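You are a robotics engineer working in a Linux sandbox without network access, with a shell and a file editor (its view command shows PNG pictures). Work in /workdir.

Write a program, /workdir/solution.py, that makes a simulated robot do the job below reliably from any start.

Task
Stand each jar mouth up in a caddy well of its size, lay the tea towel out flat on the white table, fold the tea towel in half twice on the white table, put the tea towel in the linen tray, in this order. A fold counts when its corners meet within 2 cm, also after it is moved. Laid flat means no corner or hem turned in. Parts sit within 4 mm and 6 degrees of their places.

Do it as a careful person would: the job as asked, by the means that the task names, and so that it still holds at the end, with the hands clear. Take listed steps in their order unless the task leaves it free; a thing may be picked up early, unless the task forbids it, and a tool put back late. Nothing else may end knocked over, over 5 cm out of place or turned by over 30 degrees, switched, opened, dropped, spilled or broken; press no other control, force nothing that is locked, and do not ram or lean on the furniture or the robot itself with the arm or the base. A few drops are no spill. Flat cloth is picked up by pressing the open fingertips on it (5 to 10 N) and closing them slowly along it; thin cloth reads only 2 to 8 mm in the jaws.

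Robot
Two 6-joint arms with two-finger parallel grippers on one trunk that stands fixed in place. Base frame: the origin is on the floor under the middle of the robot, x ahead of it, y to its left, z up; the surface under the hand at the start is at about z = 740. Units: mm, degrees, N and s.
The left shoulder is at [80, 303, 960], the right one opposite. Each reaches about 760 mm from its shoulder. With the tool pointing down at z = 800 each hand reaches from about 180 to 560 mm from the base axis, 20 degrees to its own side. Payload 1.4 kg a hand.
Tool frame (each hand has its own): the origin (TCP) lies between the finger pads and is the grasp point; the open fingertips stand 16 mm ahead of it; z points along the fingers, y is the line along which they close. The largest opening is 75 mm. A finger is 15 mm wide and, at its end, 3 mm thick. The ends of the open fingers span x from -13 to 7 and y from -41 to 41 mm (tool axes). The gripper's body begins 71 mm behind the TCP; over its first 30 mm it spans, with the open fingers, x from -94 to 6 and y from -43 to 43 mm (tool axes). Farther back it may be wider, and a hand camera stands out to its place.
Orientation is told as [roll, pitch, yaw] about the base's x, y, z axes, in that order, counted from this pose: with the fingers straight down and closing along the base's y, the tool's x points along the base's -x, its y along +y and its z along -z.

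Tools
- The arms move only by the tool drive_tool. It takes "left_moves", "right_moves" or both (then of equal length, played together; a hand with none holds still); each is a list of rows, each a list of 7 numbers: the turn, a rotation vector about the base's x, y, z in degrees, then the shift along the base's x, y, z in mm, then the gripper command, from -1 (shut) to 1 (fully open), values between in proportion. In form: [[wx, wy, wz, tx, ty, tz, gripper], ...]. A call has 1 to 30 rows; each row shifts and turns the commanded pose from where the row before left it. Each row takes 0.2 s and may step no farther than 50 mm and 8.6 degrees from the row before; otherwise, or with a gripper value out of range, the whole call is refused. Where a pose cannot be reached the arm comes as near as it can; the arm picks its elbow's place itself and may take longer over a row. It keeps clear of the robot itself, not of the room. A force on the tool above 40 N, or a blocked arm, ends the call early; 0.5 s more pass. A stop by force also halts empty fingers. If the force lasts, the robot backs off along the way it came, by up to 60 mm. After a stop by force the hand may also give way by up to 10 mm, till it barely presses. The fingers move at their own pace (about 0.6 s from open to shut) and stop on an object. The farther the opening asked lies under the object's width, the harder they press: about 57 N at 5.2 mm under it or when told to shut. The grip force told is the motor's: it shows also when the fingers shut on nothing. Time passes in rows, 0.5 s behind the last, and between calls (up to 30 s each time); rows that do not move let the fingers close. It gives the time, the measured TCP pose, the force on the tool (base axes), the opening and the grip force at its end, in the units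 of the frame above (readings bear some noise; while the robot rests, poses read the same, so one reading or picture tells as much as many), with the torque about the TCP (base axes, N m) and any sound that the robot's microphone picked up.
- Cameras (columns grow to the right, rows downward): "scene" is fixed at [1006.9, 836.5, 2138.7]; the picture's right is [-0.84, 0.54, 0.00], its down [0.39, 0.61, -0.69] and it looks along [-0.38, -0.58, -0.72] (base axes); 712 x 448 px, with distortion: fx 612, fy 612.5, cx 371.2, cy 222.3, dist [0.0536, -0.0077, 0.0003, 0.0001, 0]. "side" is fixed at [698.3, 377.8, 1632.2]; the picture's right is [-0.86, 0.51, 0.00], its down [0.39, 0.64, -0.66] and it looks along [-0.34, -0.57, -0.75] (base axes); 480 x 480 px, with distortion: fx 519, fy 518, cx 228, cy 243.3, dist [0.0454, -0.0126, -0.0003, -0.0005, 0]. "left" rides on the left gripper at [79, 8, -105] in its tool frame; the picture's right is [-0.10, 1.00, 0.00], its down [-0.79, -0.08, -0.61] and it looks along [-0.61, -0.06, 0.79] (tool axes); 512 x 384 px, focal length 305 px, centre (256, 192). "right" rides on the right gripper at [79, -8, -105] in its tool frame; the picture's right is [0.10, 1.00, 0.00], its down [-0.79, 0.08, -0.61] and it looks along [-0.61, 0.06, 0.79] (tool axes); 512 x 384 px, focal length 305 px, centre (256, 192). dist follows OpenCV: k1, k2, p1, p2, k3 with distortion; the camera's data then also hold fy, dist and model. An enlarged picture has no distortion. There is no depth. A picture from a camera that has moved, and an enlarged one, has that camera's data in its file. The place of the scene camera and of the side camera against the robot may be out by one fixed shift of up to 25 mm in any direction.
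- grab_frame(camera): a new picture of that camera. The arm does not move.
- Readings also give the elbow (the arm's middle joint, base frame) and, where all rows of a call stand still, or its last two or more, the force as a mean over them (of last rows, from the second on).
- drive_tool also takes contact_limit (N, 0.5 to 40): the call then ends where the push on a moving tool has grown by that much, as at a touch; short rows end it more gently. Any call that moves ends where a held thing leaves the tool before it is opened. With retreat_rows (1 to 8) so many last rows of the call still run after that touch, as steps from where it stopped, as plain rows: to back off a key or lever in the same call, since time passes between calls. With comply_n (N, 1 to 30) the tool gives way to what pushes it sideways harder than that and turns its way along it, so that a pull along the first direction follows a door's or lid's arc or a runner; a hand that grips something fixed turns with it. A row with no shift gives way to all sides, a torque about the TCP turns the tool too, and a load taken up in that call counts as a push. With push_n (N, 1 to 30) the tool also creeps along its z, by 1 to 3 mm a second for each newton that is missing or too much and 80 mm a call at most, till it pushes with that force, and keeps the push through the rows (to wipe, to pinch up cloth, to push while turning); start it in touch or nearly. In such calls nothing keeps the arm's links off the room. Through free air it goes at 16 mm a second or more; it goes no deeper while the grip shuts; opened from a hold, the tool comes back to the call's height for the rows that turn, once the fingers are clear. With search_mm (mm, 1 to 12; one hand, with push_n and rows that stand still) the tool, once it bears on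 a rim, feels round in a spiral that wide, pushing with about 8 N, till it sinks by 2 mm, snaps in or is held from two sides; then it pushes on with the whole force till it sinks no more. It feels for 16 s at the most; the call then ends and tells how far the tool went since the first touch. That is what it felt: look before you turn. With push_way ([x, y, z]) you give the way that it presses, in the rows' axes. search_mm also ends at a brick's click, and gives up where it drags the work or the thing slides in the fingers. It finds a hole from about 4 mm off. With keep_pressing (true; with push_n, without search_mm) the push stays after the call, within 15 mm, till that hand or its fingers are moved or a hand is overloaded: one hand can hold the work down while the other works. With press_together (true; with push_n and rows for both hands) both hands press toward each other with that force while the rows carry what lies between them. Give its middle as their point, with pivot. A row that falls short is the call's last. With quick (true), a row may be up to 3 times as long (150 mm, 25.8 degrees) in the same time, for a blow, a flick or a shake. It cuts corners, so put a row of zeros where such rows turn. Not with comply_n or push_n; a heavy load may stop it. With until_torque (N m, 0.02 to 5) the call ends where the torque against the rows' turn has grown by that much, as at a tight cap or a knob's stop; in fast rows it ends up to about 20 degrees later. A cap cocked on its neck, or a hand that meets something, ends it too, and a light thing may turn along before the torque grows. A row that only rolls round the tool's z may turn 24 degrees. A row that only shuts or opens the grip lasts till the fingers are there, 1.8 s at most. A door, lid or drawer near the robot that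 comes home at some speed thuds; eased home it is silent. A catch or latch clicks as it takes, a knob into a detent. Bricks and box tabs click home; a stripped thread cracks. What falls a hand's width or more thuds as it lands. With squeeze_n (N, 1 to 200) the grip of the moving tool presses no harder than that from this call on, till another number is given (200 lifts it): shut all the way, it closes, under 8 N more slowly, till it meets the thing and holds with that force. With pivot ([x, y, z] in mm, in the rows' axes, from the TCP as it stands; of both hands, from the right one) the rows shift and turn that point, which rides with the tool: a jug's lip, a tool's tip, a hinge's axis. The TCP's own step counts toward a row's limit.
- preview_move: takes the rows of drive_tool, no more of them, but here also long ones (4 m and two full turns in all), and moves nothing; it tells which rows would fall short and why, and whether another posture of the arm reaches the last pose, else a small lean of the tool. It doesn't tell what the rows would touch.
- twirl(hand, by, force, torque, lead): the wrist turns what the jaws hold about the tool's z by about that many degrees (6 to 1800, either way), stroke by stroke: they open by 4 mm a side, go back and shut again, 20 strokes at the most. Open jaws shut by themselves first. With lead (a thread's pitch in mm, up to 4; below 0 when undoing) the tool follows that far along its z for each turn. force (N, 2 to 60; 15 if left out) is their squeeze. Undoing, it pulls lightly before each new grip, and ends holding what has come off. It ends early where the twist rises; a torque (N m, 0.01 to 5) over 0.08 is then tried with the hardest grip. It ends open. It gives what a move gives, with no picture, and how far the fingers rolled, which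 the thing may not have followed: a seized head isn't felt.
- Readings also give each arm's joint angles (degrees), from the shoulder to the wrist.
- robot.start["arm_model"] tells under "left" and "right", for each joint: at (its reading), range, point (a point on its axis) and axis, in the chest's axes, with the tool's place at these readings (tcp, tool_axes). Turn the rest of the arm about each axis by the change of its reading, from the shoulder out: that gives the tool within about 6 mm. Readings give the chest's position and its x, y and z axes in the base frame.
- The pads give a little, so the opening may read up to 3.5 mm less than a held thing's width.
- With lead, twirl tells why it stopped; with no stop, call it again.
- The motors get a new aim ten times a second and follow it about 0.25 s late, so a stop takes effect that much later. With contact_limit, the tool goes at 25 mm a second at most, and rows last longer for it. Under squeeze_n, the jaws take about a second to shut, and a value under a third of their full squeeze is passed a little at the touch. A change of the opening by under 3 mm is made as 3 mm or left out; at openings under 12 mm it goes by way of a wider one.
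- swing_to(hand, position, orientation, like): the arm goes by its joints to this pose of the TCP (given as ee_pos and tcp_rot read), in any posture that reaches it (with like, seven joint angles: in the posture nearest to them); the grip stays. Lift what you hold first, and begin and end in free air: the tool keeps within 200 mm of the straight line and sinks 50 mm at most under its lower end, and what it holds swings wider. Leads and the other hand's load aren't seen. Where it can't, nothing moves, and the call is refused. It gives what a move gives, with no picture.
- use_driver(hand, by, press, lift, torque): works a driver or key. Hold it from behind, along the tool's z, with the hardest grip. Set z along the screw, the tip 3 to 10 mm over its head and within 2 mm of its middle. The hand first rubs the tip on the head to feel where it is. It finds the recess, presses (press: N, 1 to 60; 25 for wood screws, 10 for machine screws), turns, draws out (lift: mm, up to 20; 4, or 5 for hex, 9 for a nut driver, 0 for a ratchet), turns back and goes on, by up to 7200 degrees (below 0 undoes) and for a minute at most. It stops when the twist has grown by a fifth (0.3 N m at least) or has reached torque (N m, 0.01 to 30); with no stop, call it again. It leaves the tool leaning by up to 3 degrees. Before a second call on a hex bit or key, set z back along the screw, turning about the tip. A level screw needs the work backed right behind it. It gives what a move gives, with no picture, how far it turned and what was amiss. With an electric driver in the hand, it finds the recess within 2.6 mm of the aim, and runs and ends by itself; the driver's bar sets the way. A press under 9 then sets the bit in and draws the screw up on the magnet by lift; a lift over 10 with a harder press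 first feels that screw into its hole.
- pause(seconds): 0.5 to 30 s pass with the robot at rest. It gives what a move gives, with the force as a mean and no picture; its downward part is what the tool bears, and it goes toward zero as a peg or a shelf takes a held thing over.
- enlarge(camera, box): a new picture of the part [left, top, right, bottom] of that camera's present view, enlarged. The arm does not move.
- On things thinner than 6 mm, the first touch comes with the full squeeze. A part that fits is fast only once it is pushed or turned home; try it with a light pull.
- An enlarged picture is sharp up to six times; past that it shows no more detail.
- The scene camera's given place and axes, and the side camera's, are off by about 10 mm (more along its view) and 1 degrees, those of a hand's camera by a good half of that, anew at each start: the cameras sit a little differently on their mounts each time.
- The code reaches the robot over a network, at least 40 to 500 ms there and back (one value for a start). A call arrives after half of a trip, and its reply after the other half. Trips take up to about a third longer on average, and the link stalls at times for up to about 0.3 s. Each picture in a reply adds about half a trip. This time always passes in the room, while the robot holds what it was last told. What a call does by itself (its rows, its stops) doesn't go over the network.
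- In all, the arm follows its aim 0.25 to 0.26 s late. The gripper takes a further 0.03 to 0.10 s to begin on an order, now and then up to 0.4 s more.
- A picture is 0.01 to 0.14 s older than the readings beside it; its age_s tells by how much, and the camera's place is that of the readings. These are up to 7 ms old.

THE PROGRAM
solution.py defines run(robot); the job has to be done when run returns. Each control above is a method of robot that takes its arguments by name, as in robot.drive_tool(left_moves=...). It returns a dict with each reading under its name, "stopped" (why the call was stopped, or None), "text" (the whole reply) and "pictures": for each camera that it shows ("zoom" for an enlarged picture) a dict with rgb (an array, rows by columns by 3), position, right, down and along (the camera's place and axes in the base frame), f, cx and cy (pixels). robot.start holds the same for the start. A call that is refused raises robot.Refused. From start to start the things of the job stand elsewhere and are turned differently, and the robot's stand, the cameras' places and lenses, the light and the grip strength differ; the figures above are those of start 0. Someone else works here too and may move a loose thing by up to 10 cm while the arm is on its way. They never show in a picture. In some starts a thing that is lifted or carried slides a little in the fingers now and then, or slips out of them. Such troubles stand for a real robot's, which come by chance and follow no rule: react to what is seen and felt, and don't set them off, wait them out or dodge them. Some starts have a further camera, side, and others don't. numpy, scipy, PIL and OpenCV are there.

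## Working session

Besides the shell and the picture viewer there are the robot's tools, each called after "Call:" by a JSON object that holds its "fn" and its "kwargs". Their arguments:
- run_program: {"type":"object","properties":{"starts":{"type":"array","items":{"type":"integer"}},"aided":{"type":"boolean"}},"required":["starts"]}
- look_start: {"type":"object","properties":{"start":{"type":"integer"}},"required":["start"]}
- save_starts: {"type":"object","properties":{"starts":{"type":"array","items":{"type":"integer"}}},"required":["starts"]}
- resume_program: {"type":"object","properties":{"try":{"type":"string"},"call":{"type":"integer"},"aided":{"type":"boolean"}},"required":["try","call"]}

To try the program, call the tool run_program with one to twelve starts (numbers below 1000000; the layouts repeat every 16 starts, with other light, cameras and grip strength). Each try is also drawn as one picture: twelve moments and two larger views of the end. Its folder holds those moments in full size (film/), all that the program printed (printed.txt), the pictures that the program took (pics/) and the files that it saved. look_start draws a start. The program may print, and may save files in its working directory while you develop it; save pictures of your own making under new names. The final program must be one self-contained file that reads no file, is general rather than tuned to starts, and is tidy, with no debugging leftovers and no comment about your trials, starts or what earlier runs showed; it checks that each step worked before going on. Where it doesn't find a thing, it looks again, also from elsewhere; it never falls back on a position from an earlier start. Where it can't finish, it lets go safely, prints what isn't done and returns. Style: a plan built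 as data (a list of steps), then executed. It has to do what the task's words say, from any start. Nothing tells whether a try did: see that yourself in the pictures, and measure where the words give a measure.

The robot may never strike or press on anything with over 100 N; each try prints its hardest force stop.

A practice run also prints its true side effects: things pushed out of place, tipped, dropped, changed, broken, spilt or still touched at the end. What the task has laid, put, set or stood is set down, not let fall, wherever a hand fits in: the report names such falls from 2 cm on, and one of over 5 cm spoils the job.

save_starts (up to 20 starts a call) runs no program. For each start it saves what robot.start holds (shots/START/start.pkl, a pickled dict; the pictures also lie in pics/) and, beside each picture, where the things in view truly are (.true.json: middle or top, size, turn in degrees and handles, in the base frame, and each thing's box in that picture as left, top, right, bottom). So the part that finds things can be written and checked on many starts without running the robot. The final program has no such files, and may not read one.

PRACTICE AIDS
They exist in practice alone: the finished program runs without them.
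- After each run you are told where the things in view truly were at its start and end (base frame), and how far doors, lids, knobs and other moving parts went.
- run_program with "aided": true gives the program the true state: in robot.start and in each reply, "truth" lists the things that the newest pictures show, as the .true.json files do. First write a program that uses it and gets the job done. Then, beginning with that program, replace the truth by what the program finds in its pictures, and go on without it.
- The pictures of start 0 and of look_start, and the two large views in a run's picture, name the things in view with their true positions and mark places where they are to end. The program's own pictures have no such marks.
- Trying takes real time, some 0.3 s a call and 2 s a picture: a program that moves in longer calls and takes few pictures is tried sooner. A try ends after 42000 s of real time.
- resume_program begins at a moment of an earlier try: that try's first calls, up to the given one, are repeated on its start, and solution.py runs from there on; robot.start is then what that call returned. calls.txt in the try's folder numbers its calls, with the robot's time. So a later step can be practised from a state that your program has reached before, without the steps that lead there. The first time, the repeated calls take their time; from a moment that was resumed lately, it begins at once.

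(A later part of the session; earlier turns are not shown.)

View /workdir/view/a.png

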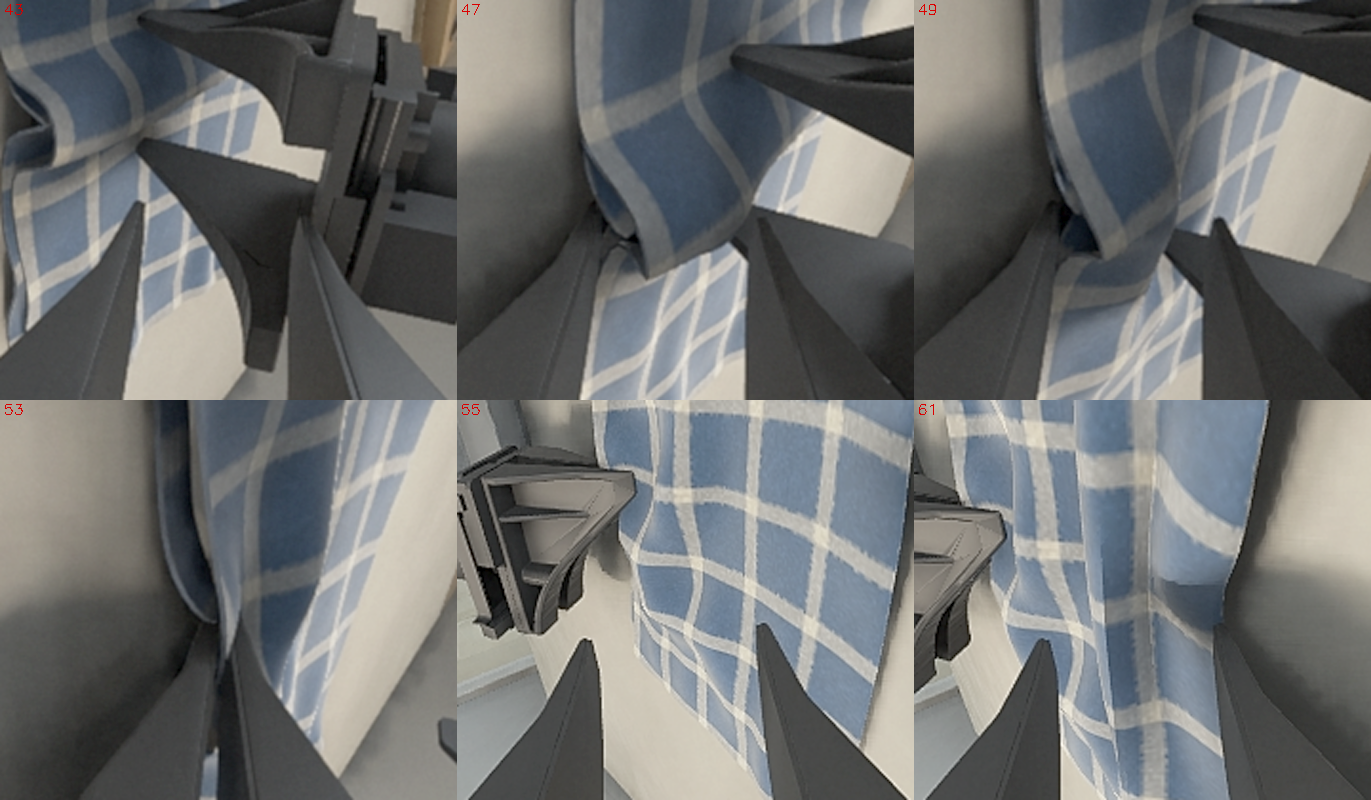

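```bash
cd /workdir; cp -r src dev/old/src_0250_twohooks
cat > dev/t99.py <<'EOF'
import sys,glob,re
for f in sorted(sum([glob.glob('/workdir/runs/%s_start*/out.txt'%r) for r in sys.argv[1:]],[])):
    prev=None; haul=''
    for l in open(f):
        m=re.search(r"see_towel \('(t\d+)', 'area ([\d.]+).*?rag (\d+).*'true', \[([^\]]*)\]",l)
        if m:
            g=[int(x) for x in m[4].split(',')]; cur=(m[1],float(m[2]),int(m[3]),g)
            if prev and haul and max(prev[3][:2])<60 and 'Slide' not in haul and 'NUDGE' not in haul: print(f.split('/')[-2],prev,'|',haul[:95],'|',cur)
            prev=cur; haul=''
        if 'HAUL' in l and 'Hooking' not in l: haul=l.split('HAUL')[1].strip()
        if 'haul TROUBLE' in l: haul='X '+haul
EOF
python3 dev/t99.py 094 092 076 | cut -c1-260
```

```text
076_start33 ('t288', 0.48, 17, [24, 18, 312, 302, 326, 289]) | Doubling HOOK c20.1 gap47 turn4 l [479  53]>[566  65] r [456 -59]>[548 -74] | ('t348', 0.25, 10, [40, 16, 27, 47, 32, 33])
076_start33 ('t348', 0.25, 10, [40, 16, 27, 47, 32, 33]) | Haul TOWING c4.1 gap999 turn15 r [489 -46]>[ 451 -422] | ('t383', 0.21, 16, [41, 29, 18, 45, 31, 39])
076_start34 ('t281', 0.48, 8, [12, 9, 308, 310, 311, 308]) | Doubling HOOK c18.6 gap49 turn0 l [492  31]>[571  76] r [476 -84]>[553 -60] | ('t343', 0.24, 10, [39, 12, 14, 20, 23, 28])
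076_start34 ('t343', 0.24, 10, [39, 12, 14, 20, 23, 28]) | Haul TOWING c3.3 gap999 turn12 r [493 -39]>[ 388 -428] | ('t384', 0.19, 8, [11, 14, 51, 38, 39, 51])
076_start36 ('t325', 0.44, 16, [17, 24, 311, 307, 299, 319]) | Haul TOP_LAYER c12.9 gap48 turn82 l [632  31]>[286 129] r [411   0]>[ 286 -135] | ('t360', 0.72, 23, [261, 392, 271, 234, 435, 372])
076_start36 ('t901', 0.44, 16, [18, 35, 297, 297, 312, 283]) | Haul TOP_LAYER c15.9 gap40 turn270 l [ 404 -135]>[286 129] r [ 644 -135]>[ 286 -135] | ('t954', 0.36, 42, [42, 107, 197, 230, 265, 169])
076_start37 ('t505', 0.46, 12, [23, 33, 290, 298, 319, 269]) | Doubling HOOK c23.0 gap45 turn5 l [457 -90]>[531  11] r [ 432 -200]>[ 513 -123] | ('t571', 0.24, 15, [48, 26, 51, 44, 26, 42])
076_start37 ('t571', 0.24, 15, [48, 26, 51, 44, 26, 42]) | Haul TOWING c3.2 gap999 turn10 r [ 448 -105]>[ 371 -546] | ('t617', 0.2, 18, [48, 30, 47, 71, 43, 52])
076_start38 ('t431', 0.47, 15, [10, 18, 308, 307, 317, 298]) | X Doubling HOOK c19.0 gap47 turn8 l [488 -25]>[571  77] r [ 457 -136]>[553 -58] | ('t528', 0.45, 13, [18, 18, 292, 291, 301, 283])
076_start38 ('t528', 0.45, 13, [18, 18, 292, 291, 301, 283]) | Doubling HOOK c17.4 gap45 turn11 l [477 -22]>[571  81] r [ 442 -129]>[553 -62] | ('t594', 0.23, 15, [27, 6, 30, 21, 31, 24])
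076_start38 ('t594', 0.23, 15, [27, 6, 30, 21, 31, 24]) | Haul TOWING c3.7 gap999 turn22 r [491 -39]>[ 408 -470] | ('t636', 0.19, 22, [28, 6, 117, 99, 120, 96])
076_start39 ('t583', 0.48, 26, [25, 22, 303, 311, 300, 312]) | Haul TOP_LAYER c7.2 gap57 turn3 l [396 138]>[256 139] r [386 -91]>[ 256 -125] | ('t619', 0.41, 23, [44, 40, 266, 282, 252, 291])
076_start39 ('t619', 0.41, 23, [44, 40, 266, 282, 252, 291]) | Haul CORNER c4.2 gap70 turn-3 r [ 412 -115]>[ 668 -123] l [403  58]>[668 141] | ('t649', 0.46, 46, [73, 49, 308, 285, 270, 315])
076_start47 ('t384', 0.5, 11, [38, 31, 305, 295, 307, 297]) | X X Doubling HOOK c21.4 gap43 turn9 l [440 -79]>[569  75] r [ 402 -204]>[551 -66] | ('t415', 0.5, 10, [38, 31, 305, 295, 307, 297])
076_start47 ('t415', 0.5, 10, [38, 31, 305, 295, 307, 297]) | Doubling HOOK c21.6 gap45 turn9 l [440 -79]>[569  75] r [ 404 -204]>[551 -67] | ('t473', 0.24, 21, [72, 65, 29, 31, 91, 49])
076_start47 ('t505', 0.16, 12, [30, 55, 30, 81, 77, 48]) | Haul TOP_LAYER c3.8 gap999 turn-25 r [ 229 -436]>[392  69] | ('t536', 0.26, 86, [45, 69, 143, 246, 202, 188])
076_start47 ('t560', 0.41, 17, [13, 33, 283, 297, 304, 275]) | Haul TOP_LAYER c6.1 gap42 turn-2 r [349 -97]>[ 628 -148] l [343  96]>[628 116] | ('t603', 0.89, 21, [318, 334, 279, 309, 446, 432])
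076_start47 ('t849', 0.46, 9, [9, 21, 298, 297, 301, 293]) | Doubling HOOK c19.6 gap43 turn11 l [460 -57]>[570  69] r [ 424 -161]>[552 -61] | ('t913', 0.21, 15, [36, 6, 50, 44, 51, 41])
076_start47 ('t913', 0.21, 15, [36, 6, 50, 44, 51, 41]) | Haul TOWING c3.1 gap999 turn19 r [488 -41]>[ 293 -531] | ('t945', 0.18, 39, [29, 23, 81, 68, 64, 77])
076_start47 ('t959', 0.18, 40, [29, 23, 81, 68, 64, 77]) | Haul TIP c4.0 gap999 turn-48 r [ 266 -442]>[324  56] | ('t979', 0.3, 45, [95, 12, 184, 237, 177, 247])
092_start69 ('t539', 0.47, 16, [3, 7, 298, 300, 302, 295]) | Doubling HOOK c19.4 gap31 turn-5 r [480 -56]>[573 -79] l [454  56]>[555  51] | ('t597', 0.33, 47, [173, 97, 161, 46, 218, 73])
092_start69 ('t894', 0.49, 11, [35, 27, 296, 291, 315, 273]) | Doubling HOOK c21.9 gap51 turn6 l [466 -65]>[537  36] r [ 438 -183]>[ 519 -102] | ('t965', 0.23, 31, [28, 19, 35, 33, 40, 16])
092_start70 ('t369', 0.45, 15, [6, 46, 273, 293, 288, 279]) | Doubling HOOK c18.9 gap47 turn8 r [504 -11]>[566 -75] l [504  97]>[548  49] | ('t432', 0.23, 19, [22, 26, 42, 20, 24, 37])
092_start70 ('t495', 0.24, 13, [21, 38, 35, 40, 20, 35]) | Towing SCOOP c7.0 gap999 turn17 r [366 -67]>[ 399 -464] | ('t520', 0.24, 18, [22, 29, 48, 14, 23, 38])
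092_start75 ('t424', 0.36, 23, [11, 18, 292, 299, 298, 294]) | Haul TOP_LAYER c10.6 gap21 turn-27 l [455 236]>[366 395] r [475  80]>[275 146] | ('t449', 0.27, 28, [19, 70, 194, 190, 203, 182])
094_start82 ('t411', 0.49, 12, [23, 24, 296, 312, 306, 304]) | Spreading TOP_LAYER c4.5 gap81 turn-0 r [ 523 -107]>[ 667 -162] l [521 134]>[667 185] | ('t456', 0.41, 18, [23, 33, 283, 300, 292, 292])
094_start82 ('t456', 0.41, 18, [23, 33, 283, 300, 292, 292]) | Spreading CORNER c7.1 gap76 turn7 l [549 123]>[255 184] r [521 -95]>[ 255 -163] | ('t481', 0.4, 65, [54, 297, 275, 247, 196, 274])
094_start82 ('t681', 0.53, 14, [17, 18, 299, 309, 312, 296]) | Spreading TOP_LAYER c4.6 gap67 turn-2 r [540 -93]>[ 667 -162] l [533 140]>[667 185] | ('t737', 0.5, 23, [19, 15, 305, 314, 314, 306])
094_start82 ('t737', 0.5, 23, [19, 15, 305, 314, 314, 306]) | Spreading CORNER c7.1 gap95 turn-0 l [509 126]>[255 184] r [ 509 -111]>[ 255 -163] | ('t764', 0.57, 40, [33, 322, 289, 256, 289, 281])
094_start83 ('t603', 0.49, 18, [8, 19, 305, 305, 300, 309]) | X X Doubling HOOK c18.8 gap53 turn-5 l [481  26]>[583  95] r [478 -97]>[565 -57] | ('t645', 0.36, 58, [65, 18, 236, 190, 230, 199])
094_start83 ('t672', 0.43, 9, [56, 42, 307, 302, 297, 305]) | Spreading TOP_LAYER c4.4 gap51 turn-7 r [433 -90]>[ 681 -154] l [405 127]>[681 193] | ('t704', 0.39, 15, [62, 59, 270, 296, 279, 275])
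094_start83 ('t737', 0.38, 14, [34, 57, 301, 280, 275, 310]) | X Spreading TOP_LAYER c4.3 gap51 turn2 r [ 406 -102]>[ 681 -154] l [415 127]>[681 193] | ('t761', 0.39, 12, [37, 74, 291, 265, 261, 302])
094_start85 ('t650', 0.48, 12, [16, 11, 311, 312, 318, 305]) | Spreading TOP_LAYER c5.6 gap85 turn-3 r [ 558 -120]>[ 653 -189] l [544 123]>[653 158] | ('t693', 0.42, 13, [99, 18, 268, 305, 276, 292])
094_start85 ('t826', 0.45, 9, [18, 12, 311, 303, 315, 299]) | X X Doubling HOOK c19.2 gap39 turn-5 r [466 -53]>[573 -85] l [443  54]>[555  52] | ('t865', 0.44, 22, [31, 16, 285, 252, 282, 256])
094_start85 ('t865', 0.44, 22, [31, 16, 285, 252, 282, 256]) | Spreading TOP_LAYER c13.9 gap25 turn4 r [584 -63]>[ 653 -189] l [591  59]>[653 158] | ('t891', 0.51, 53, [150, 279, 171, 302, 390, 215])
094_start86 ('t307', 0.48, 9, [16, 8, 309, 312, 307, 315]) | Doubling HOOK c19.4 gap46 turn2 l [520   4]>[572  77] r [ 501 -109]>[554 -63] | ('t380', 0.3, 47, [197, 169, 69, 160, 175, 243])
094_start87 ('t461', 0.52, 11, [21, 17, 311, 309, 317, 304]) | Spreading TOP_LAYER c4.6 gap72 turn4 r [ 530 -122]>[ 667 -167] l [545 109]>[667 180] | ('t506', 0.4, 39, [56, 71, 313, 286, 320, 270])
094_start88 ('t488', 0.48, 7, [15, 10, 305, 296, 308, 293]) | Doubling HOOK c19.9 gap44 turn-2 l [512 -16]>[568  69] r [ 500 -133]>[550 -62] | ('t555', 0.24, 17, [30, 4, 66, 43, 70, 39])
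094_start88 ('t638', 0.24, 22, [18, 3, 66, 51, 69, 48]) | Towing SCOOP c3.7 gap999 turn-7 r [377  44]>[ 405 -456] | ('t665', 0.21, 44, [19, 3, 57, 39, 56, 40])
094_start88 ('t665', 0.21, 44, [19, 3, 57, 39, 56, 40]) | Haul TOP_LAYER c3.0 gap999 turn38 r [ 339 -463]>[ 331 -218] | ('t692', 0.15, 30, [106, 36, 131, 27, 128, 30])
094_start90 ('t573', 0.49, 23, [38, 14, 306, 282, 315, 272]) | X Spreading TOP_LAYER c4.6 gap80 turn-2 r [ 568 -114]>[ 672 -167] l [558 129]>[672 180] | ('t606', 0.47, 37, [40, 16, 307, 280, 320, 268])
094_start90 ('t606', 0.47, 37, [40, 16, 307, 280, 320, 268]) | Spreading CORNER c4.4 gap66 turn-1 r [ 571 -108]>[ 672 -167] l [567 113]>[672 180] | ('t631', 0.45, 17, [54, 10, 311, 284, 320, 275])
094_start90 ('t631', 0.45, 17, [54, 10, 311, 284, 320, 275]) | Spreading TOP_LAYER c7.0 gap92 turn-2 l [537 118]>[260 178] r [ 544 -126]>[ 260 -169] | ('t653', 0.98, 29, [368, 365, 306, 281, 481, 457])
```

```bash
cd /workdir
cp dev/old/src_0030/74_towel_steps.py /tmp/old74.py; cp dev/old/src_0030/74_towel_steps.py src/74_towel_steps.py
cat > /tmp/e.py <<'EOF'
import sys; sys.path.insert(0,'/workdir/dev'); from ed import *
f='72_towel_haul.py'
between(f,'RUCK = ','RESTING_TOUCH = ','''RUCK = Pinch(opening=75, lead=0, strictness=12, within=3, drop=0, depth=64, force=14, firmness=3)
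CREASE_PINCH = Pinch(opening=72, lead=0, strictness=12, within=2.5, drop=10, drag=140, force=8, cant=-3 * DEG)
HOOK = Pinch(opening=56, lead=30, strictness=12, within=1.5, drop=14, depth=28, force=2, cant=58 * DEG, firmness=15, parting=14)
''')
sub(f,('SCOOP = replace(HOOK, within=5, drop=16, parting=22)','SCOOP = replace(HOOK, opening=40, lead=40, within=5, drop=16, depth=34, parting=22)'),
('''    def scoop(self, arm):
        """Runs the lower finger of a hand that lies on its side over the table and under the cloth."""
        pull = self.pulls[arm]
        self.press([arm], pull.kind.force)
        path = [self.posture(arm, 1, -way * heading(pull.outward[0])) for way in np.linspace(0, pull.kind.lead - 10, 4)[1:]]
''','''    def scoop(self, arm, length):
        """Runs the lower finger of a hand that lies on its side over the table and under the cloth."""
        pull = self.pulls[arm]
        path = [self.posture(arm, 1, -way * heading(pull.outward[0])) for way in np.linspace(0, length, 4)[1:]]
'''),
('def clamp(self, arm):','def clamp(self, arm, forward):'),('- 20 * heading(','- forward * heading('),
('''        self.scoop(arm)
        self.clamp(arm)
''','''        self.press([arm], SCOOP.force)
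        self.scoop(arm, 24)
        self.clamp(arm, 25)
'''))
between(f,'class Hooking(Haul)','class Towing(Haul)','''class DoubleHaul(Haul):
    """A haul that takes up two layers."""

    def gather(self, arms, kind):
        """They are pushed up into an arch, and that is gripped clear of the table."""
        (arm,) = arms
        self.ramp(arm, kind.opening / 2)
        raised = arm.shift_tip(arm.joints, 10 * UP)
        with suppress(Slip):
            self.rig.follow({arm: [(arm.joints + raised) / 2]})
            self.rig.settle({arm: raised}, within=3, tries=3)
        self.shut({arm: arm.aim})


class Hooking(DoubleHaul):
    """The second hand lifts the open side of the towel like a tent, so that the first can put a finger under all layers."""

    def run(self, towel):
        hook, helper = self.arms
        self.approach(towel)
        self.press([hook], HOOK.force)
        self.press([helper], RUCK.force)
        for opening in (67, 59):
            self.ramp(helper, opening)
        self.gather([helper], RUCK)
        self.lift([helper], 25)
        self.scoop(hook, 38)
        with suppress(Slip):
            self.press([helper], RUCK.force)
        self.ramp(helper, RUCK.opening)
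        self.rise([helper])
        self.clamp(hook, 8)


class Doubling(DoubleHaul):
    """Lifts the halved towel by its middle line. A pinch at its open side would shift the layers,
    so the first hand hooks it there; the second then pinches the crease."""

    def __init__(self, station, hook, pinch, hooking):
        super().__init__(station, hook, pinch)
        self.hooking, self.cost = hooking, self.cost + hooking.cost

    def run(self, towel):
        hook, helper = self.arms
        self.hooking.run(towel)
        self.shift(hook, hook.tip_at(self.hooking.posture(hook, 1)) - hook.tip_at(self.posture(hook, 1)))
        self.hover([helper])
        self.shift(helper, self.sight(helper))
        self.pinch([helper])
        self.carry()
        self.release([hook])
        self.release([helper])


''')
f='74_towel_steps.py'
sub(f,('CREASE_ROLL, DRAG_COSTS, SPAN_COSTS = 14.0,','CREASE_ROLL, DRAG_COSTS, SPAN_COSTS = 6.0,'),
('TRUE_CORNER, ALIGNED, NOTCHED, STAIR = 7.5, 9.5, 20.0, 16.0','TRUE_CORNER, ALIGNED, NOTCHED = 7.5, 9.5, 20.0'),
('''it hangs and lies down folded.

    The upper half is left short by a stair, so that the lower corners show and it can be nudged onto them.
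    """''','''it hangs and lies down folded."""'''),
('ends + 18 * inwards + STAIR / 2 * across,','ends + 18 * inwards,'),
('HOOK_AHEAD = np.array([13, 13, 10,','HOOK_AHEAD = np.array([0, 4, 8,'),
('TABLE_Z + np.array([27, 35])','TABLE_Z + np.array([26, 18])'))
between(f,'def hooking_pulls(','def doublings(','''def hooking_pulls(hook, helper):
    """The pulls that bring a hook to the start of its own, under the tent that the helper holds up."""
    start, outward = hook.track[[0, 0]], hook.outward[[0, 0]]
    spots = at_height(start + (RUCK.depth - HOOK.depth) * hook.mark.hems[1], CLOTH_Z + LAYER)
    return (Pull(hook.arm, HOOK, start, outward, 0 * UP, hook.mark, hook.flips),
            Pull(helper, RUCK, spots, outward + np.pi / 2, 0 * UP, replace(hook.mark, spot=(4 * CHECK, RUCK.depth))))


''')
between(f,'    start, end = edge - 44 * front,','    return [Option(reach_cost(station.room, arm, track).max()','''    start, end = edge - SCOOP.depth * front, at_height(tray.middle, TRAY_FLOOR) + (oblong.half[0] - 22) * way
    curve = CubicHermiteSpline([0, 1], [start, end], norm(end - start) * np.array([front, way]))
    shares = [0, 0.07, 0.15, 0.3, 0.47, 0.64, 0.79, 0.91, 1]
    track = curve(shares) + np.outer([19, 24, 38, 47, 47, 46, 40, 30, SCOOP.drop], UP)
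    headings, tilts = np.unwrap(bearing(curve(shares, 1))), np.array([0, 0, 0, -3, -8, -14, -20, -26, -30]) * DEG
''')
f='/workdir/dev/kit3.py'
sub(f,("trace('scoop',lambda r,h,a:(shot(h,'scoop',[a.name+'!']),frame(h,a))[1],Haul)","trace('scoop',lambda r,h,a,n:(shot(h,'scoop',[a.name+'!']),frame(h,a))[1],Haul)\n    trace('lift',lambda r,h,a,n:(shot(h,'lift',[h.arms[0].name+'!']),grips(h),frame(h,h.arms[0]))[1:] if isinstance(h,DoubleHaul) else ...,Haul)"),
("trace('clamp',lambda r,h,a:","trace('clamp',lambda r,h,a,n:"))
EOF
python3 /tmp/e.py; sed -i 's/t262.pk/t307.pk/; s/range(4)/range(2)/' dev/x_r.py; sed -i 's/w.fold(doublings,partial(doubling_cost,0),attempt)/w.fold(doublings,partial(doubling_cost,0),attempt+3)/' dev/x_r.py; python3 build.py x_r.py; python3 dev/t97.py; grep -n "t307" runs/094_start86/out.txt | cut -c1-250; grep -n "^FINGER_BALLS" -A8 src/10_arm.py
```

```text
3562 lines
[496.5 -73.2   1.6] [443.5 351.4  -2.7] [ 407.  -404.2    0. ]
[470, 0] 90 hooking 6.0 [2.5, 3.8] 31 10 [16, 17, 18, 18, 20, 22]
     Doubling HOOK c18.1 gap54 turn7 r [464 -69]>[573 -86] l [464  55]>[555  59] 4s
[470, 0] -90 hooking 6.2 [2.5, 4.0] 26 10 [16, 17, 18, 18, 20, 22]
     Doubling HOOK c18.8 gap54 turn-7 l [464  69]>[572  79] r [464 -55]>[554 -66] 4s
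[430, -50] 90 hooking 6.1 [2.5, 3.9] 29 10 [16, 17, 18, 18, 20, 23]
     Doubling HOOK c18.3 gap52 turn7 r [ 424 -119]>[573 -86] l [424   5]>[555  59] 4s
[500, -50] 80 hooking 6.9 [2.5, 4.7] 30 10 [18, 19, 20, 20, 22, 24]
     Doubling HOOK c19.4 gap65 turn17 r [ 482 -116]>[573 -86] l [503   5]>[555  59] 4s
[470, -50] -100 hooking 6.3 [2.5, 4.1] 24 10 [17, 19, 19, 20, 22, 24]
     Doubling HOOK c18.6 gap54 turn3 l [476  18]>[572  79] r [ 454 -103]>[554 -66] 4s
[400, 0] 90 hooking 6.0 [2.5, 3.8] 32 10 [16, 17, 18, 18, 20, 22]
     Doubling HOOK c18.1 gap54 turn7 r [394 -69]>[573 -86] l [394  55]>[555  59] 4s
79:[307 742s r1300 c63] SAVED t307 after call 307
80:[307 742s r1300 c63] see_towel ('t307', 'area 0.48 seen 1.00 rag 9', 'sides', array([315., 190., 308., 178.]), 'true', [16, 8, 309, 312, 307, 315], array([6., 1., 1., 3.]), 'err', array([11.,  8.,  4.,  5.]), 0.48)
23:FINGER_BALLS = np.array([
24-    [-1, 1.5, 13, 3], [4, 2, 6, 3], [-11, 2, 5, 3], [2, 4, -12, 5], [-20, 4, -13, 5],
25-    [-1, 8, -34, 8], [-36, 8, -33, 8], [-6, 12, -58, 13], [-42, 12, -57, 13], [-80, 12, -61, 13]])
26-HAND_BALLS = np.array([
27-    [-20, -22, -85, 28], [-20, 22, -85, 28], [-68, -22, -85, 28], [-68, 22, -85, 28],
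28-    [-50, 0, -122, 42], [-44, 0, -166, 36], [-44, 0, -205, 38],
29-    [88, 0, -117, 27], [52, 0, -126, 12], [18, 0, -136, 12]])
30-LIMB_RADII = np.array([46, 46, 46, 46, 46, 46, 46, 66, 52, 50, 46])
31-LIMB_SWAY = 8.0
```

```bash
cd /workdir; sed -i 's/drop=0, depth=64, force=14/drop=0, depth=70, force=14/; s/HOOK = Pinch(opening=56/HOOK = Pinch(opening=60/' src/72_towel_haul.py; sed -i 's/np.array(\[26, 18\])/np.array([28, 18])/' src/74_towel_steps.py; python3 build.py x_r.py; python3 dev/t97.py | head -5
```

```text
3562 lines
[496.5 -73.2   1.6] [443.5 351.4  -2.7] [ 407.  -404.2    0. ]
[470, 0] 90 hooking 5.8 [2.4, 3.7] 27 10 [16, 17, 18, 18, 20, 22]
     Doubling HOOK c18.0 gap52 turn7 r [464 -69]>[573 -86] l [464  55]>[555  59] 4s
[470, 0] -90 hooking 5.7 [2.3, 3.6] 24 10 [16, 17, 18, 18, 20, 22]
     Doubling HOOK c18.4 gap52 turn-7 l [464  69]>[572  79] r [464 -55]>[554 -66] 4s
```

Call:
{"fn": "resume_program", "kwargs": {"try": "094_start86", "call": 307, "aided": true}}

```text
start 86: the program ran to its end; ended at 777 s after 15 calls; force stops 0; side effects: none; picture: runs/099_start86/film.png
truly, at the start (base frame, mm): jar caddy middle [455.0, 346.0, 757.0], turned 117.0 degrees; small washed jar middle [626.0, 186.0, 773.0], turned -54.0 degrees; small washed jar middle [253.0, 321.0, 773.0], turned -150.0 degrees; large washed jar middle [604.0, 61.0, 787.0], turned -59.0 degrees; large washed jar middle [440.0, 172.0, 787.0], turned -38.0 degrees; tea towel middle [485.0, -101.0, 760.0], its own corners [[476.0, -88.0, 741.0], [487.0, -232.0, 765.0], [465.0, -139.0, 780.0], [490.0, 55.0, 741.0]], 24% lying open; white table top [492.0, -85.0, 740.0], turned 90.0 degrees; tray top [392.0, -405.0, 744.0], turned -90.0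 degrees; linen tray middle [392.0, -405.0, 752.0], turned -90.0 degrees
truly, at the end (base frame, mm): jar caddy middle [452.0, 342.0, 757.0], turned 116.0 degrees; small washed jar middle [550.0, 391.0, 783.0], turned -15.0 degrees; small washed jar middle [496.0, 363.0, 783.0], turned 93.0 degrees; large washed jar middle [430.0, 332.0, 797.0], turned -38.0 degrees; large washed jar middle [361.0, 299.0, 797.0], turned -3.0 degrees; tea towel middle [512.0, -70.0, 743.0], its own corners [[367.0, 34.0, 746.0], [361.0, 20.0, 741.0], [673.0, 13.0, 741.0], [676.0, 20.0, 743.0]], 48% lying open; white table top [492.0, -85.0, 740.0], turned 90.0 degrees; tray top [392.0, -405.0, 744.0], turned -90.0 degrees; linen tray middle [392.0, -405.0, 752.0], turned -90.0 degrees
```

```bash
cd /workdir; cut -c1-300 runs/099_start86/out.txt | grep -v SAVED
```

```text
[9 756s r12 c2] see_towel ('t009', 'area 0.47 seen 1.00 rag 8', 'sides', array([182., 312., 183., 308.]), 'true', [16, 8, 309, 312, 307, 315], array([6., 1., 1., 3.]), 'err', array([11.,  8.,  4.,  5.]), 0.48)
Traceback (most recent call last):
  File "solution.py", line 3406, in run
    try: experiment(SPY)
         ~~~~~~~~~~^^^^^
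  File "solution.py", line 3557, in experiment
    w=halved_work(st); say('ways',w.ways)
  File "solution.py", line 3547, in halved_work
    K=see_corner(st,patch); best=[]
  File "solution.py", line 2381, in see_corner
    raise Trouble("a corner of the tea towel is not in sight")
sol.Trouble: a corner of the tea towel is not in sight

[15 776s r24 c2] END maxrss 214
```

View /workdir/runs/099_start86/film1.png

```text
The path /workdir/runs/099_start86/film1.png does not exist. Please provide a valid path.
```

```bash
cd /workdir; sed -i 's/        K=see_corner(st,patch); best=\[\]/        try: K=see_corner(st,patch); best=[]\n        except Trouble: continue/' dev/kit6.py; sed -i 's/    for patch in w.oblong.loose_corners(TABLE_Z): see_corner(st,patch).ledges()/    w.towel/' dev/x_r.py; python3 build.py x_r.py
```

```text
3563 lines
```

Call:
{"fn": "resume_program", "kwargs": {"try": "094_start86", "call": 307, "aided": true}}

```text
start 86: the program ran to its end; ended at 935 s after 87 calls; force stops 1, the hardest at 87 N; side effects: none; picture: runs/100_start86/film.png
truly, at the start (base frame, mm): jar caddy middle [455.0, 346.0, 757.0], turned 117.0 degrees; small washed jar middle [626.0, 186.0, 773.0], turned -54.0 degrees; small washed jar middle [253.0, 321.0, 773.0], turned -150.0 degrees; large washed jar middle [604.0, 61.0, 787.0], turned -59.0 degrees; large washed jar middle [440.0, 172.0, 787.0], turned -38.0 degrees; tea towel middle [485.0, -101.0, 760.0], its own corners [[476.0, -88.0, 741.0], [487.0, -232.0, 765.0], [465.0, -139.0, 780.0], [490.0, 55.0, 741.0]], 24% lying open; white table top [492.0, -85.0, 740.0], turned 90.0 degrees; tray top [392.0, -405.0, 744.0], turned -90.0 degrees; linen tray middle [392.0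, -405.0, 752.0], turned -90.0 degrees
truly, at the end (base frame, mm): jar caddy middle [452.0, 342.0, 757.0], turned 116.0 degrees; small washed jar middle [550.0, 391.0, 783.0], turned -15.0 degrees; small washed jar middle [496.0, 363.0, 783.0], turned 93.0 degrees; large washed jar middle [430.0, 332.0, 797.0], turned -38.0 degrees; large washed jar middle [361.0, 299.0, 797.0], turned -3.0 degrees; tea towel middle [500.0, 4.0, 747.0], its own corners [[480.0, 121.0, 749.0], [446.0, 105.0, 741.0], [475.0, 117.0, 743.0], [469.0, 120.0, 741.0]], 27% lying open; white table top [492.0, -85.0, 740.0], turned 90.0 degrees; tray top [392.0, -405.0, 744.0], turned -90.0 degrees
```

```bash
cd /workdir; cut -c1-300 runs/100_start86/out.txt | grep -v SAVED
```

```text
[9 756s r12 c2] see_towel ('t009', 'area 0.47 seen 1.00 rag 7', 'sides', array([181., 311., 183., 308.]), 'true', [16, 8, 309, 312, 307, 315], array([6., 1., 1., 3.]), 'err', array([11.,  8.,  4.,  4.]), 0.48)
[18 786s r29 c2] pale [[0.92, -1.0, 1.0, 0.0], [0.91, 1.0, 1.0, 0.0], [0.93, -1.0, -1.0, 0.0], [0.79, 1.0, -1.0, 0.0]]
[18 786s r29 c2] ways [[-0.71 -0.71  0.  ]
 [-0.   -1.    0.  ]]
[18 786s r35 c8] HAUL Doubling HOOK c18.5 gap55 turn-5 l [516   4]>[571  74] r [ 510 -107]>[553 -60]
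[18 786s r36 c9] HAUL Hooking HOOK c5.7 gap24 turn0 l [516   4]>[516   4] r [514 -37]>[514 -37]
[23 802s r48 c9] sight ('left', array([3., 8.]), 'true corners', [[1.0, -3.0], [-4.0, 12.0]])
[24 802s r48 c9] sight ('right', array([-2., -5.]), 'true corners', [[1.0, -3.0], [-4.0, 12.0]])
[32 820s r69 c9] ramp (66.2, 'tip z24 | -145 -11 6 | -150 4 1 | 155 -12 1 | 156 -19 3')
[34 822s r78 c9] ramp (57.4, 'tip z24 | -139 -14 6 | -145 2 1 | 152 -13 1 | 153 -20 3')
[36 825s r89 c9] ramp (36.2, 'tip z24 | -126 -19 7 | -131 -3 1 | 137 -21 1 | 139 -28 3')
[42 834s r113 c9] lift ([('l', 60.0, 0), ('r', 2.8, 60)], 'tip z24 | -110 -27 6 | -132 -5 1 | 120 -22 1 | 120 -30 3')
[44 838s r126 c9] scoop tip z24 | -117 -54 6 | -139 -32 1 | 111 -50 1 | 109 -57 1
[47 844s r149 c9] send stopped in row 1 (right hand): the force on the tool passed its limit at 87 N (the readings are from after the stop); the commanded pose is now the me
[48 844s r151 c9] ramp (15.6, 'tip z25 | -119 -57 6 | -142 -35 1 | 116 -52 1 | 113 -59 1')
[52 852s r168 c10] clamp ([('l', 2.2, 60), ('r', 75.0, 0)], 'tip z6 | -137 -49 7 | -157 -26 1 | 136 -44 1 | 135 -52 1')
[52 852s r168 c10] done [[393, 57, 7], [372, 34, 1], [666, 38, 1], [665, 46, 1]] [32, 8, 272, 294, 273, 293] [('l', 2.2, 60), ('r', 75.0, 0)] 
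[54 854s r173 c10] sight ('right', array([  5., -13.]), 'true corners', [[6.0, 5.0], [26.0, -19.0]])
[66 880s r231 c10] lift ([('l', 2.2, 60), ('r', 1.8, 59)], 'tip z6 | -140 -43 5 | -158 -20 1 | 139 -36 1 | 140 -39 3')
[67 880s r233 c10] pinch ([[7, -1, 12]], [('l', 2.2, 60), ('r', 1.8, 59)], [[391, 51, 5], [371, 29, 1], [669, 30, 1], [670, 33, 3]], [29, 4, 280, 298, 280, 299])
[73 905s r302 c10] carry ([[0, -6, 8], [0, 5, -1]], [('l', 2.4, 60), ('r', 1.8, 60)], [[476, 133, 13], [446, 114, 1], [472, 130, 3], [467, 132, 1]], [38, 6, 15, 31, 11, 28])
[78 919s r339 c10] done [[478, 132, 9], [445, 115, 1], [473, 128, 3], [467, 131, 1]] [38, 7, 14, 31, 9, 27]  ('local', [[9, 11, 6], [-14, -20, -2], [6, 5, 0], [-1, 4, -2]])
[85 933s r349 c11] see_towel ('t085', 'area 0.22 seen 1.00 rag 25', 'sides', array([140., 152., 176., 194.]), 'true', [38, 7, 14, 31, 9, 27], array([9., 1., 3., 1.]), 'err', array([35., 22., 31., 24.]), 0.27)
[85 933s r349 c11] END maxrss 214
```

View /workdir/runs/100_start86/film1.png

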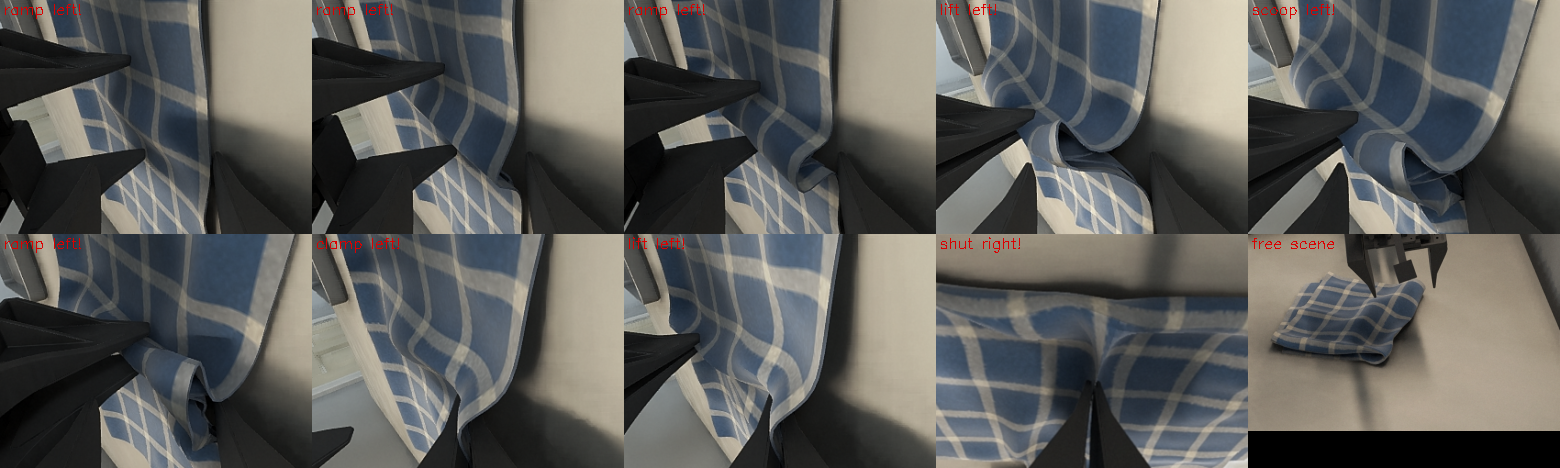

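```bash
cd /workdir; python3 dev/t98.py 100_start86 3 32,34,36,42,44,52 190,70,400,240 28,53
```

```text
28 drive_tool [518.2, 19.3, 777.0] 60.0 [-5.3, 1.7, 2.9] | [505.4, -58.5, 755.5] 74.8 [-1.5, -0.7, 18.7] None
29 drive_tool [518.0, 19.3, 777.1] 60.0 [-6.2, 2.2, 3.6] | [507.8, -52.5, 773.9] 75.0 [-0.4, -0.9, -2.0] None
30 drive_tool [518.2, 19.3, 777.0] 60.0 [-4.6, 1.9, 3.0] | [504.9, -53.8, 755.8] 74.8 [-2.2, -2.0, 17.9] None
31 drive_tool [518.2, 19.3, 777.0] 60.0 [-5.6, 1.1, 3.4] | [507.2, -53.4, 755.1] 66.2 [-2.3, -2.2, 17.0] None
33 drive_tool [518.2, 19.3, 777.0] 60.0 [-4.6, 2.8, 4.1] | [507.5, -53.0, 755.1] 57.4 [-1.7, -2.1, 17.9] None
35 drive_tool [518.2, 19.3, 777.0] 60.0 [-4.9, 1.6, 3.9] | [508.1, -52.2, 754.9] 36.2 [-2.5, -2.5, 18.3] None
37 drive_tool [518.1, 19.3, 777.1] 60.0 [-5.3, 2.3, 3.7] | [509.0, -49.9, 759.8] 36.0 [0.4, -1.1, -1.7] None
38 drive_tool [518.1, 19.3, 777.1] 60.0 [-4.7, 1.2, 3.4] | [505.7, -54.9, 761.7] 35.8 [0.0, -0.7, -0.8] None
39 drive_tool [518.1, 19.3, 777.1] 60.0 [-4.2, 1.9, 3.1] | [508.0, -53.1, 766.4] 35.8 [4.7, 1.0, -0.8] None
40 drive_tool [518.1, 19.3, 777.1] 60.0 [-4.4, 3.3, 3.8] | [507.9, -52.9, 765.9] 2.8 [4.7, 1.4, -0.5] None
41 drive_tool [518.1, 19.3, 777.1] 60.0 [-4.6, 2.7, 2.6] | [505.6, -53.9, 786.4] 2.8 [-1.0, -0.4, -1.3] None
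43 drive_tool [522.5, -8.4, 778.5] 60.0 [-4.0, 4.5, 4.2] | [505.9, -53.7, 787.4] 2.8 [-0.5, -1.1, -2.3] None
45 drive_tool [522.2, -9.6, 778.5] 60.0 [-4.1, 3.1, 3.3] | [506.5, -58.2, 778.2] 2.8 [-0.8, 1.4, 1.7] None
46 drive_tool [522.0, -10.4, 778.5] 60.0 [-4.7, 3.4, 3.8] | [505.8, -58.3, 760.6] 2.8 [-3.1, -2.3, 19.5] None
47 drive_tool [522.7, -10.0, 779.4] 60.0 [-0.3, -0.5, 1.3] | [506.8, -57.8, 757.8] 15.6 [0.1, -0.2, 3.6] stopped in row 1 (right hand): the force on the tool passed its limit at 87 N (the readings are from after the stop); the commanded pose is now the measured one
49 drive_tool [522.8, -9.7, 779.6] 60.0 [-0.8, 0.2, -0.3] | [502.8, -59.6, 821.8] 75.0 [-0.4, 0.1, -2.0] None
50 drive_tool [526.8, -3.8, 760.0] 2.4 [-5.0, 1.0, 2.6] | [503.2, -59.7, 822.4] 75.0 [-0.9, 0.3, -1.1] None
51 drive_tool [526.9, -3.7, 760.1] 2.2 [-4.7, 0.6, 1.8] | [503.4, -59.6, 822.7] 75.0 [-0.4, 0.1, -1.8] None
```

View /workdir/view/a.png

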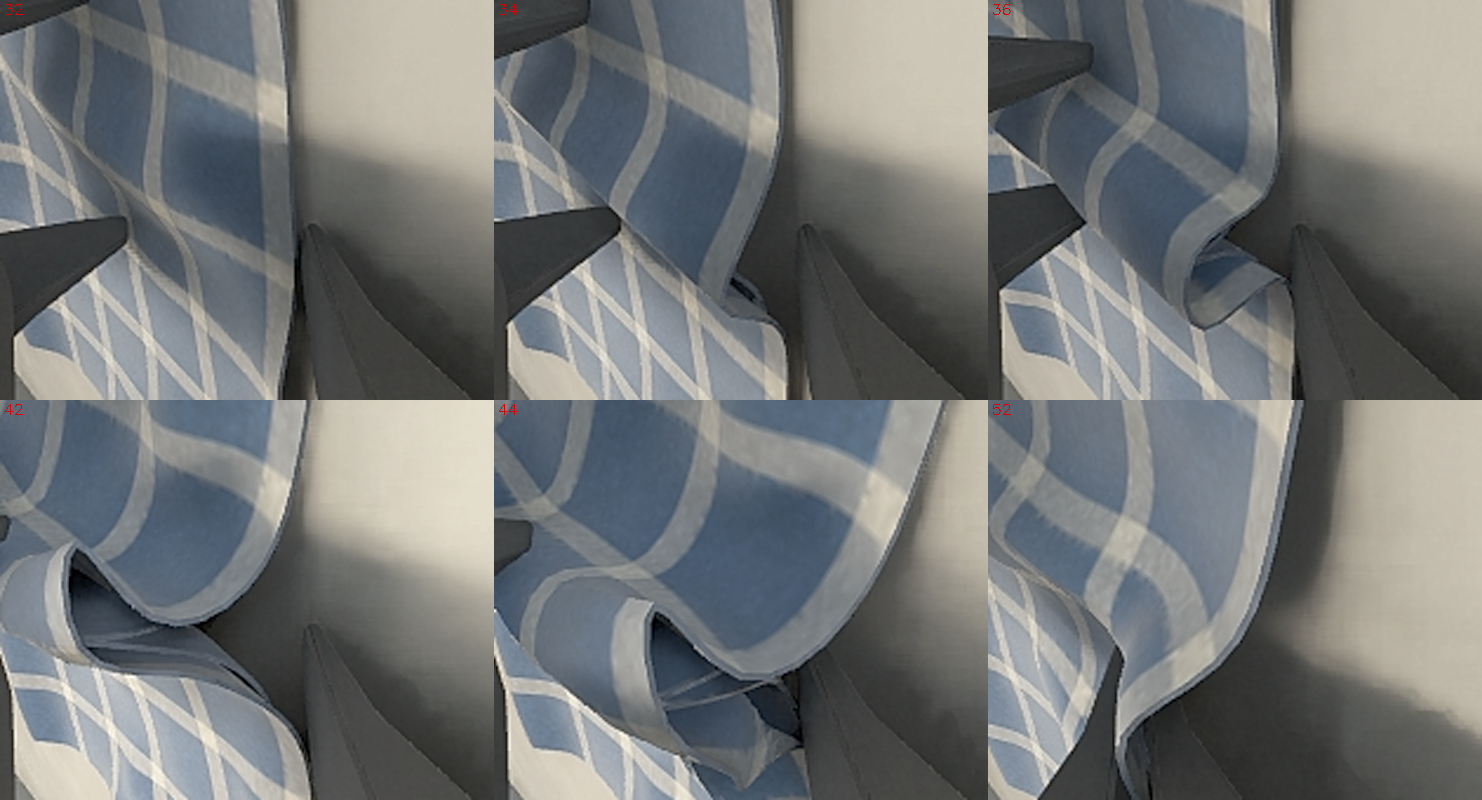

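```bash
cd /workdir; cat > /tmp/e.py <<'EOF'
import sys; sys.path.insert(0,'/workdir/dev'); from ed import *
f='72_towel_haul.py'
sub(f,('force=14, firmness=3)','force=14, firmness=3, parting=58)'),
('HOOK = Pinch(opening=60, lead=30, strictness=12, within=1.5, drop=14, depth=28,','HOOK = Pinch(opening=44, lead=20, strictness=12, within=1.5, drop=14, depth=20,'))
between(f,'class DoubleHaul(Haul)','class Doubling(','''class Hooking(Haul):
    """The second hand pushes the open side of the towel up into a low arch, so that the first can put a finger under all layers."""

    def run(self, towel):
        hook, helper = self.arms
        self.approach(towel)
        self.press([hook], HOOK.force)
        self.press([helper], RUCK.force)
        self.ramp(helper, RUCK.parting)
        self.scoop(hook, 32)
        self.clamp(hook, 0)
        self.rise([helper])


''')
sub(f,('class Doubling(DoubleHaul)','class Doubling(Haul)'),('''self.cost + hooking.cost

''','''self.cost + hooking.cost

    def gather(self, arms, kind):
        """The stiff crease is pushed up into an arch, and that is gripped clear of the table."""
        (arm,) = arms
        self.ramp(arm, kind.opening / 2)
        raised = arm.shift_tip(arm.joints, 10 * UP)
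        with suppress(Slip):
            self.rig.follow({arm: [(arm.joints + raised) / 2]})
            self.rig.settle({arm: raised}, within=3, tries=3)
        self.shut({arm: arm.aim})

'''))
f='74_towel_steps.py'
sub(f,('np.array([28, 18])','np.array([21, 18])'),('np.array([28, 42])[order]','np.array([HOOK.depth, 42])[order]'),('size[0] - 48, order[0]','size[0] - 40, order[0]'),
('under the tent that the helper holds up','under the arch that the helper pushes up'),
('hook.mark.hems[1], CLOTH_Z + LAYER)','hook.mark.hems[1] + CREASE_ROLL * hook.mark.hems[0], CLOTH_Z + LAYER)'))
f='/workdir/dev/kit3.py'
sub(f,('isinstance(h,DoubleHaul)','isinstance(h,Doubling)'))
f='/workdir/dev/x_r.py'
sub(f,("    w=halved_work(st); say('ways',w.ways)\n","    RUCK.depth,RUCK.parting=[(70,58),(48,60),(58,55)][variant()]\n    w=TowelWork(st); w.ways=np.array([[-.71,-.71,0],[0,-1.,0]])\n"),('range(2)','range(1)'))
EOF
python3 /tmp/e.py; python3 build.py x_r.py; sed -i "s/^    st=load('094_start86\/t262.pk')/    RUCK.depth=float(sys.argv[1]); st=load('094_start86\/t262.pk')/" dev/t97.py; python3 dev/t97.py 48 | head -5; echo 0 > /tmp/variant
```

```text
3554 lines
[496.5 -73.2   1.6] [443.5 351.4  -2.7] [ 407.  -404.2    0. ]
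[470, 0] 90 hooking 6.5 [2.7, 4.3] 25 10 [13, 15, 15, 17, 18, 20]
     Doubling HOOK c18.0 gap66 turn7 r [464 -77]>[573 -90] l [464  55]>[555  63] 4s
[470, 0] -90 hooking 6.5 [2.6, 4.3] 20 10 [13, 15, 15, 16, 17, 20]
     Doubling HOOK c18.7 gap66 turn-7 l [464  77]>[572  83] r [464 -55]>[554 -70] 4s
```

Call:
{"fn": "resume_program", "kwargs": {"try": "094_start86", "call": 307, "aided": true}}

```text
start 86: the program ran to its end; ended at 873 s after 59 calls; force stops 0; side effects: none; picture: runs/101_start86/film.png
truly, at the start (base frame, mm): jar caddy middle [455.0, 346.0, 757.0], turned 117.0 degrees; small washed jar middle [626.0, 186.0, 773.0], turned -54.0 degrees; small washed jar middle [253.0, 321.0, 773.0], turned -150.0 degrees; large washed jar middle [604.0, 61.0, 787.0], turned -59.0 degrees; large washed jar middle [440.0, 172.0, 787.0], turned -38.0 degrees; tea towel middle [485.0, -101.0, 760.0], its own corners [[476.0, -88.0, 741.0], [487.0, -232.0, 765.0], [465.0, -139.0, 780.0], [490.0, 55.0, 741.0]], 24% lying open; white table top [492.0, -85.0, 740.0], turned 90.0 degrees; tray top [392.0, -405.0, 744.0], turned -90.0 degrees; linen tray middle [392.0, -405.0, 752.0], turned -90.0 degrees
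truly, at the end (base frame, mm): jar caddy middle [452.0, 342.0, 757.0], turned 116.0 degrees; small washed jar middle [550.0, 391.0, 783.0], turned -15.0 degrees; small washed jar middle [496.0, 363.0, 783.0], turned 93.0 degrees; large washed jar middle [430.0, 332.0, 797.0], turned -38.0 degrees; large washed jar middle [361.0, 299.0, 797.0], turned -3.0 degrees; tea towel middle [461.0, -23.0, 750.0], its own corners [[486.0, 123.0, 750.0], [312.0, -73.0, 766.0], [452.0, -32.0, 741.0], [463.0, 119.0, 743.0]], 33% lying open; white table top [492.0, -85.0, 740.0], turned 90.0 degrees; tray top [392.0, -405.0, 744.0], turned -90.0 degrees
```

Call:
{"fn": "resume_program", "kwargs": {"try": "094_start86", "call": 307, "aided": true}}

```text
start 86: the program ran to its end; ended at 886 s after 66 calls; force stops 0; side effects: none; picture: runs/102_start86/film.png
truly, at the start (base frame, mm): jar caddy middle [455.0, 346.0, 757.0], turned 117.0 degrees; small washed jar middle [626.0, 186.0, 773.0], turned -54.0 degrees; small washed jar middle [253.0, 321.0, 773.0], turned -150.0 degrees; large washed jar middle [604.0, 61.0, 787.0], turned -59.0 degrees; large washed jar middle [440.0, 172.0, 787.0], turned -38.0 degrees; tea towel middle [485.0, -101.0, 760.0], its own corners [[476.0, -88.0, 741.0], [487.0, -232.0, 765.0], [465.0, -139.0, 780.0], [490.0, 55.0, 741.0]], 24% lying open; white table top [492.0, -85.0, 740.0], turned 90.0 degrees; tray top [392.0, -405.0, 744.0], turned -90.0 degrees; linen tray middle [392.0, -405.0, 752.0], turned -90.0 degrees
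truly, at the end (base frame, mm): jar caddy middle [452.0, 342.0, 757.0], turned 116.0 degrees; small washed jar middle [550.0, 391.0, 783.0], turned -15.0 degrees; small washed jar middle [496.0, 363.0, 783.0], turned 93.0 degrees; large washed jar middle [430.0, 332.0, 797.0], turned -38.0 degrees; large washed jar middle [361.0, 299.0, 797.0], turned -3.0 degrees; tea towel middle [503.0, -5.0, 747.0], its own corners [[503.0, 113.0, 750.0], [479.0, 99.0, 744.0], [460.0, 105.0, 742.0], [462.0, 107.0, 741.0]], 25% lying open; white table top [492.0, -85.0, 740.0], turned 90.0 degrees; tray top [392.0, -405.0, 744.0], turned -90.0 degrees
```

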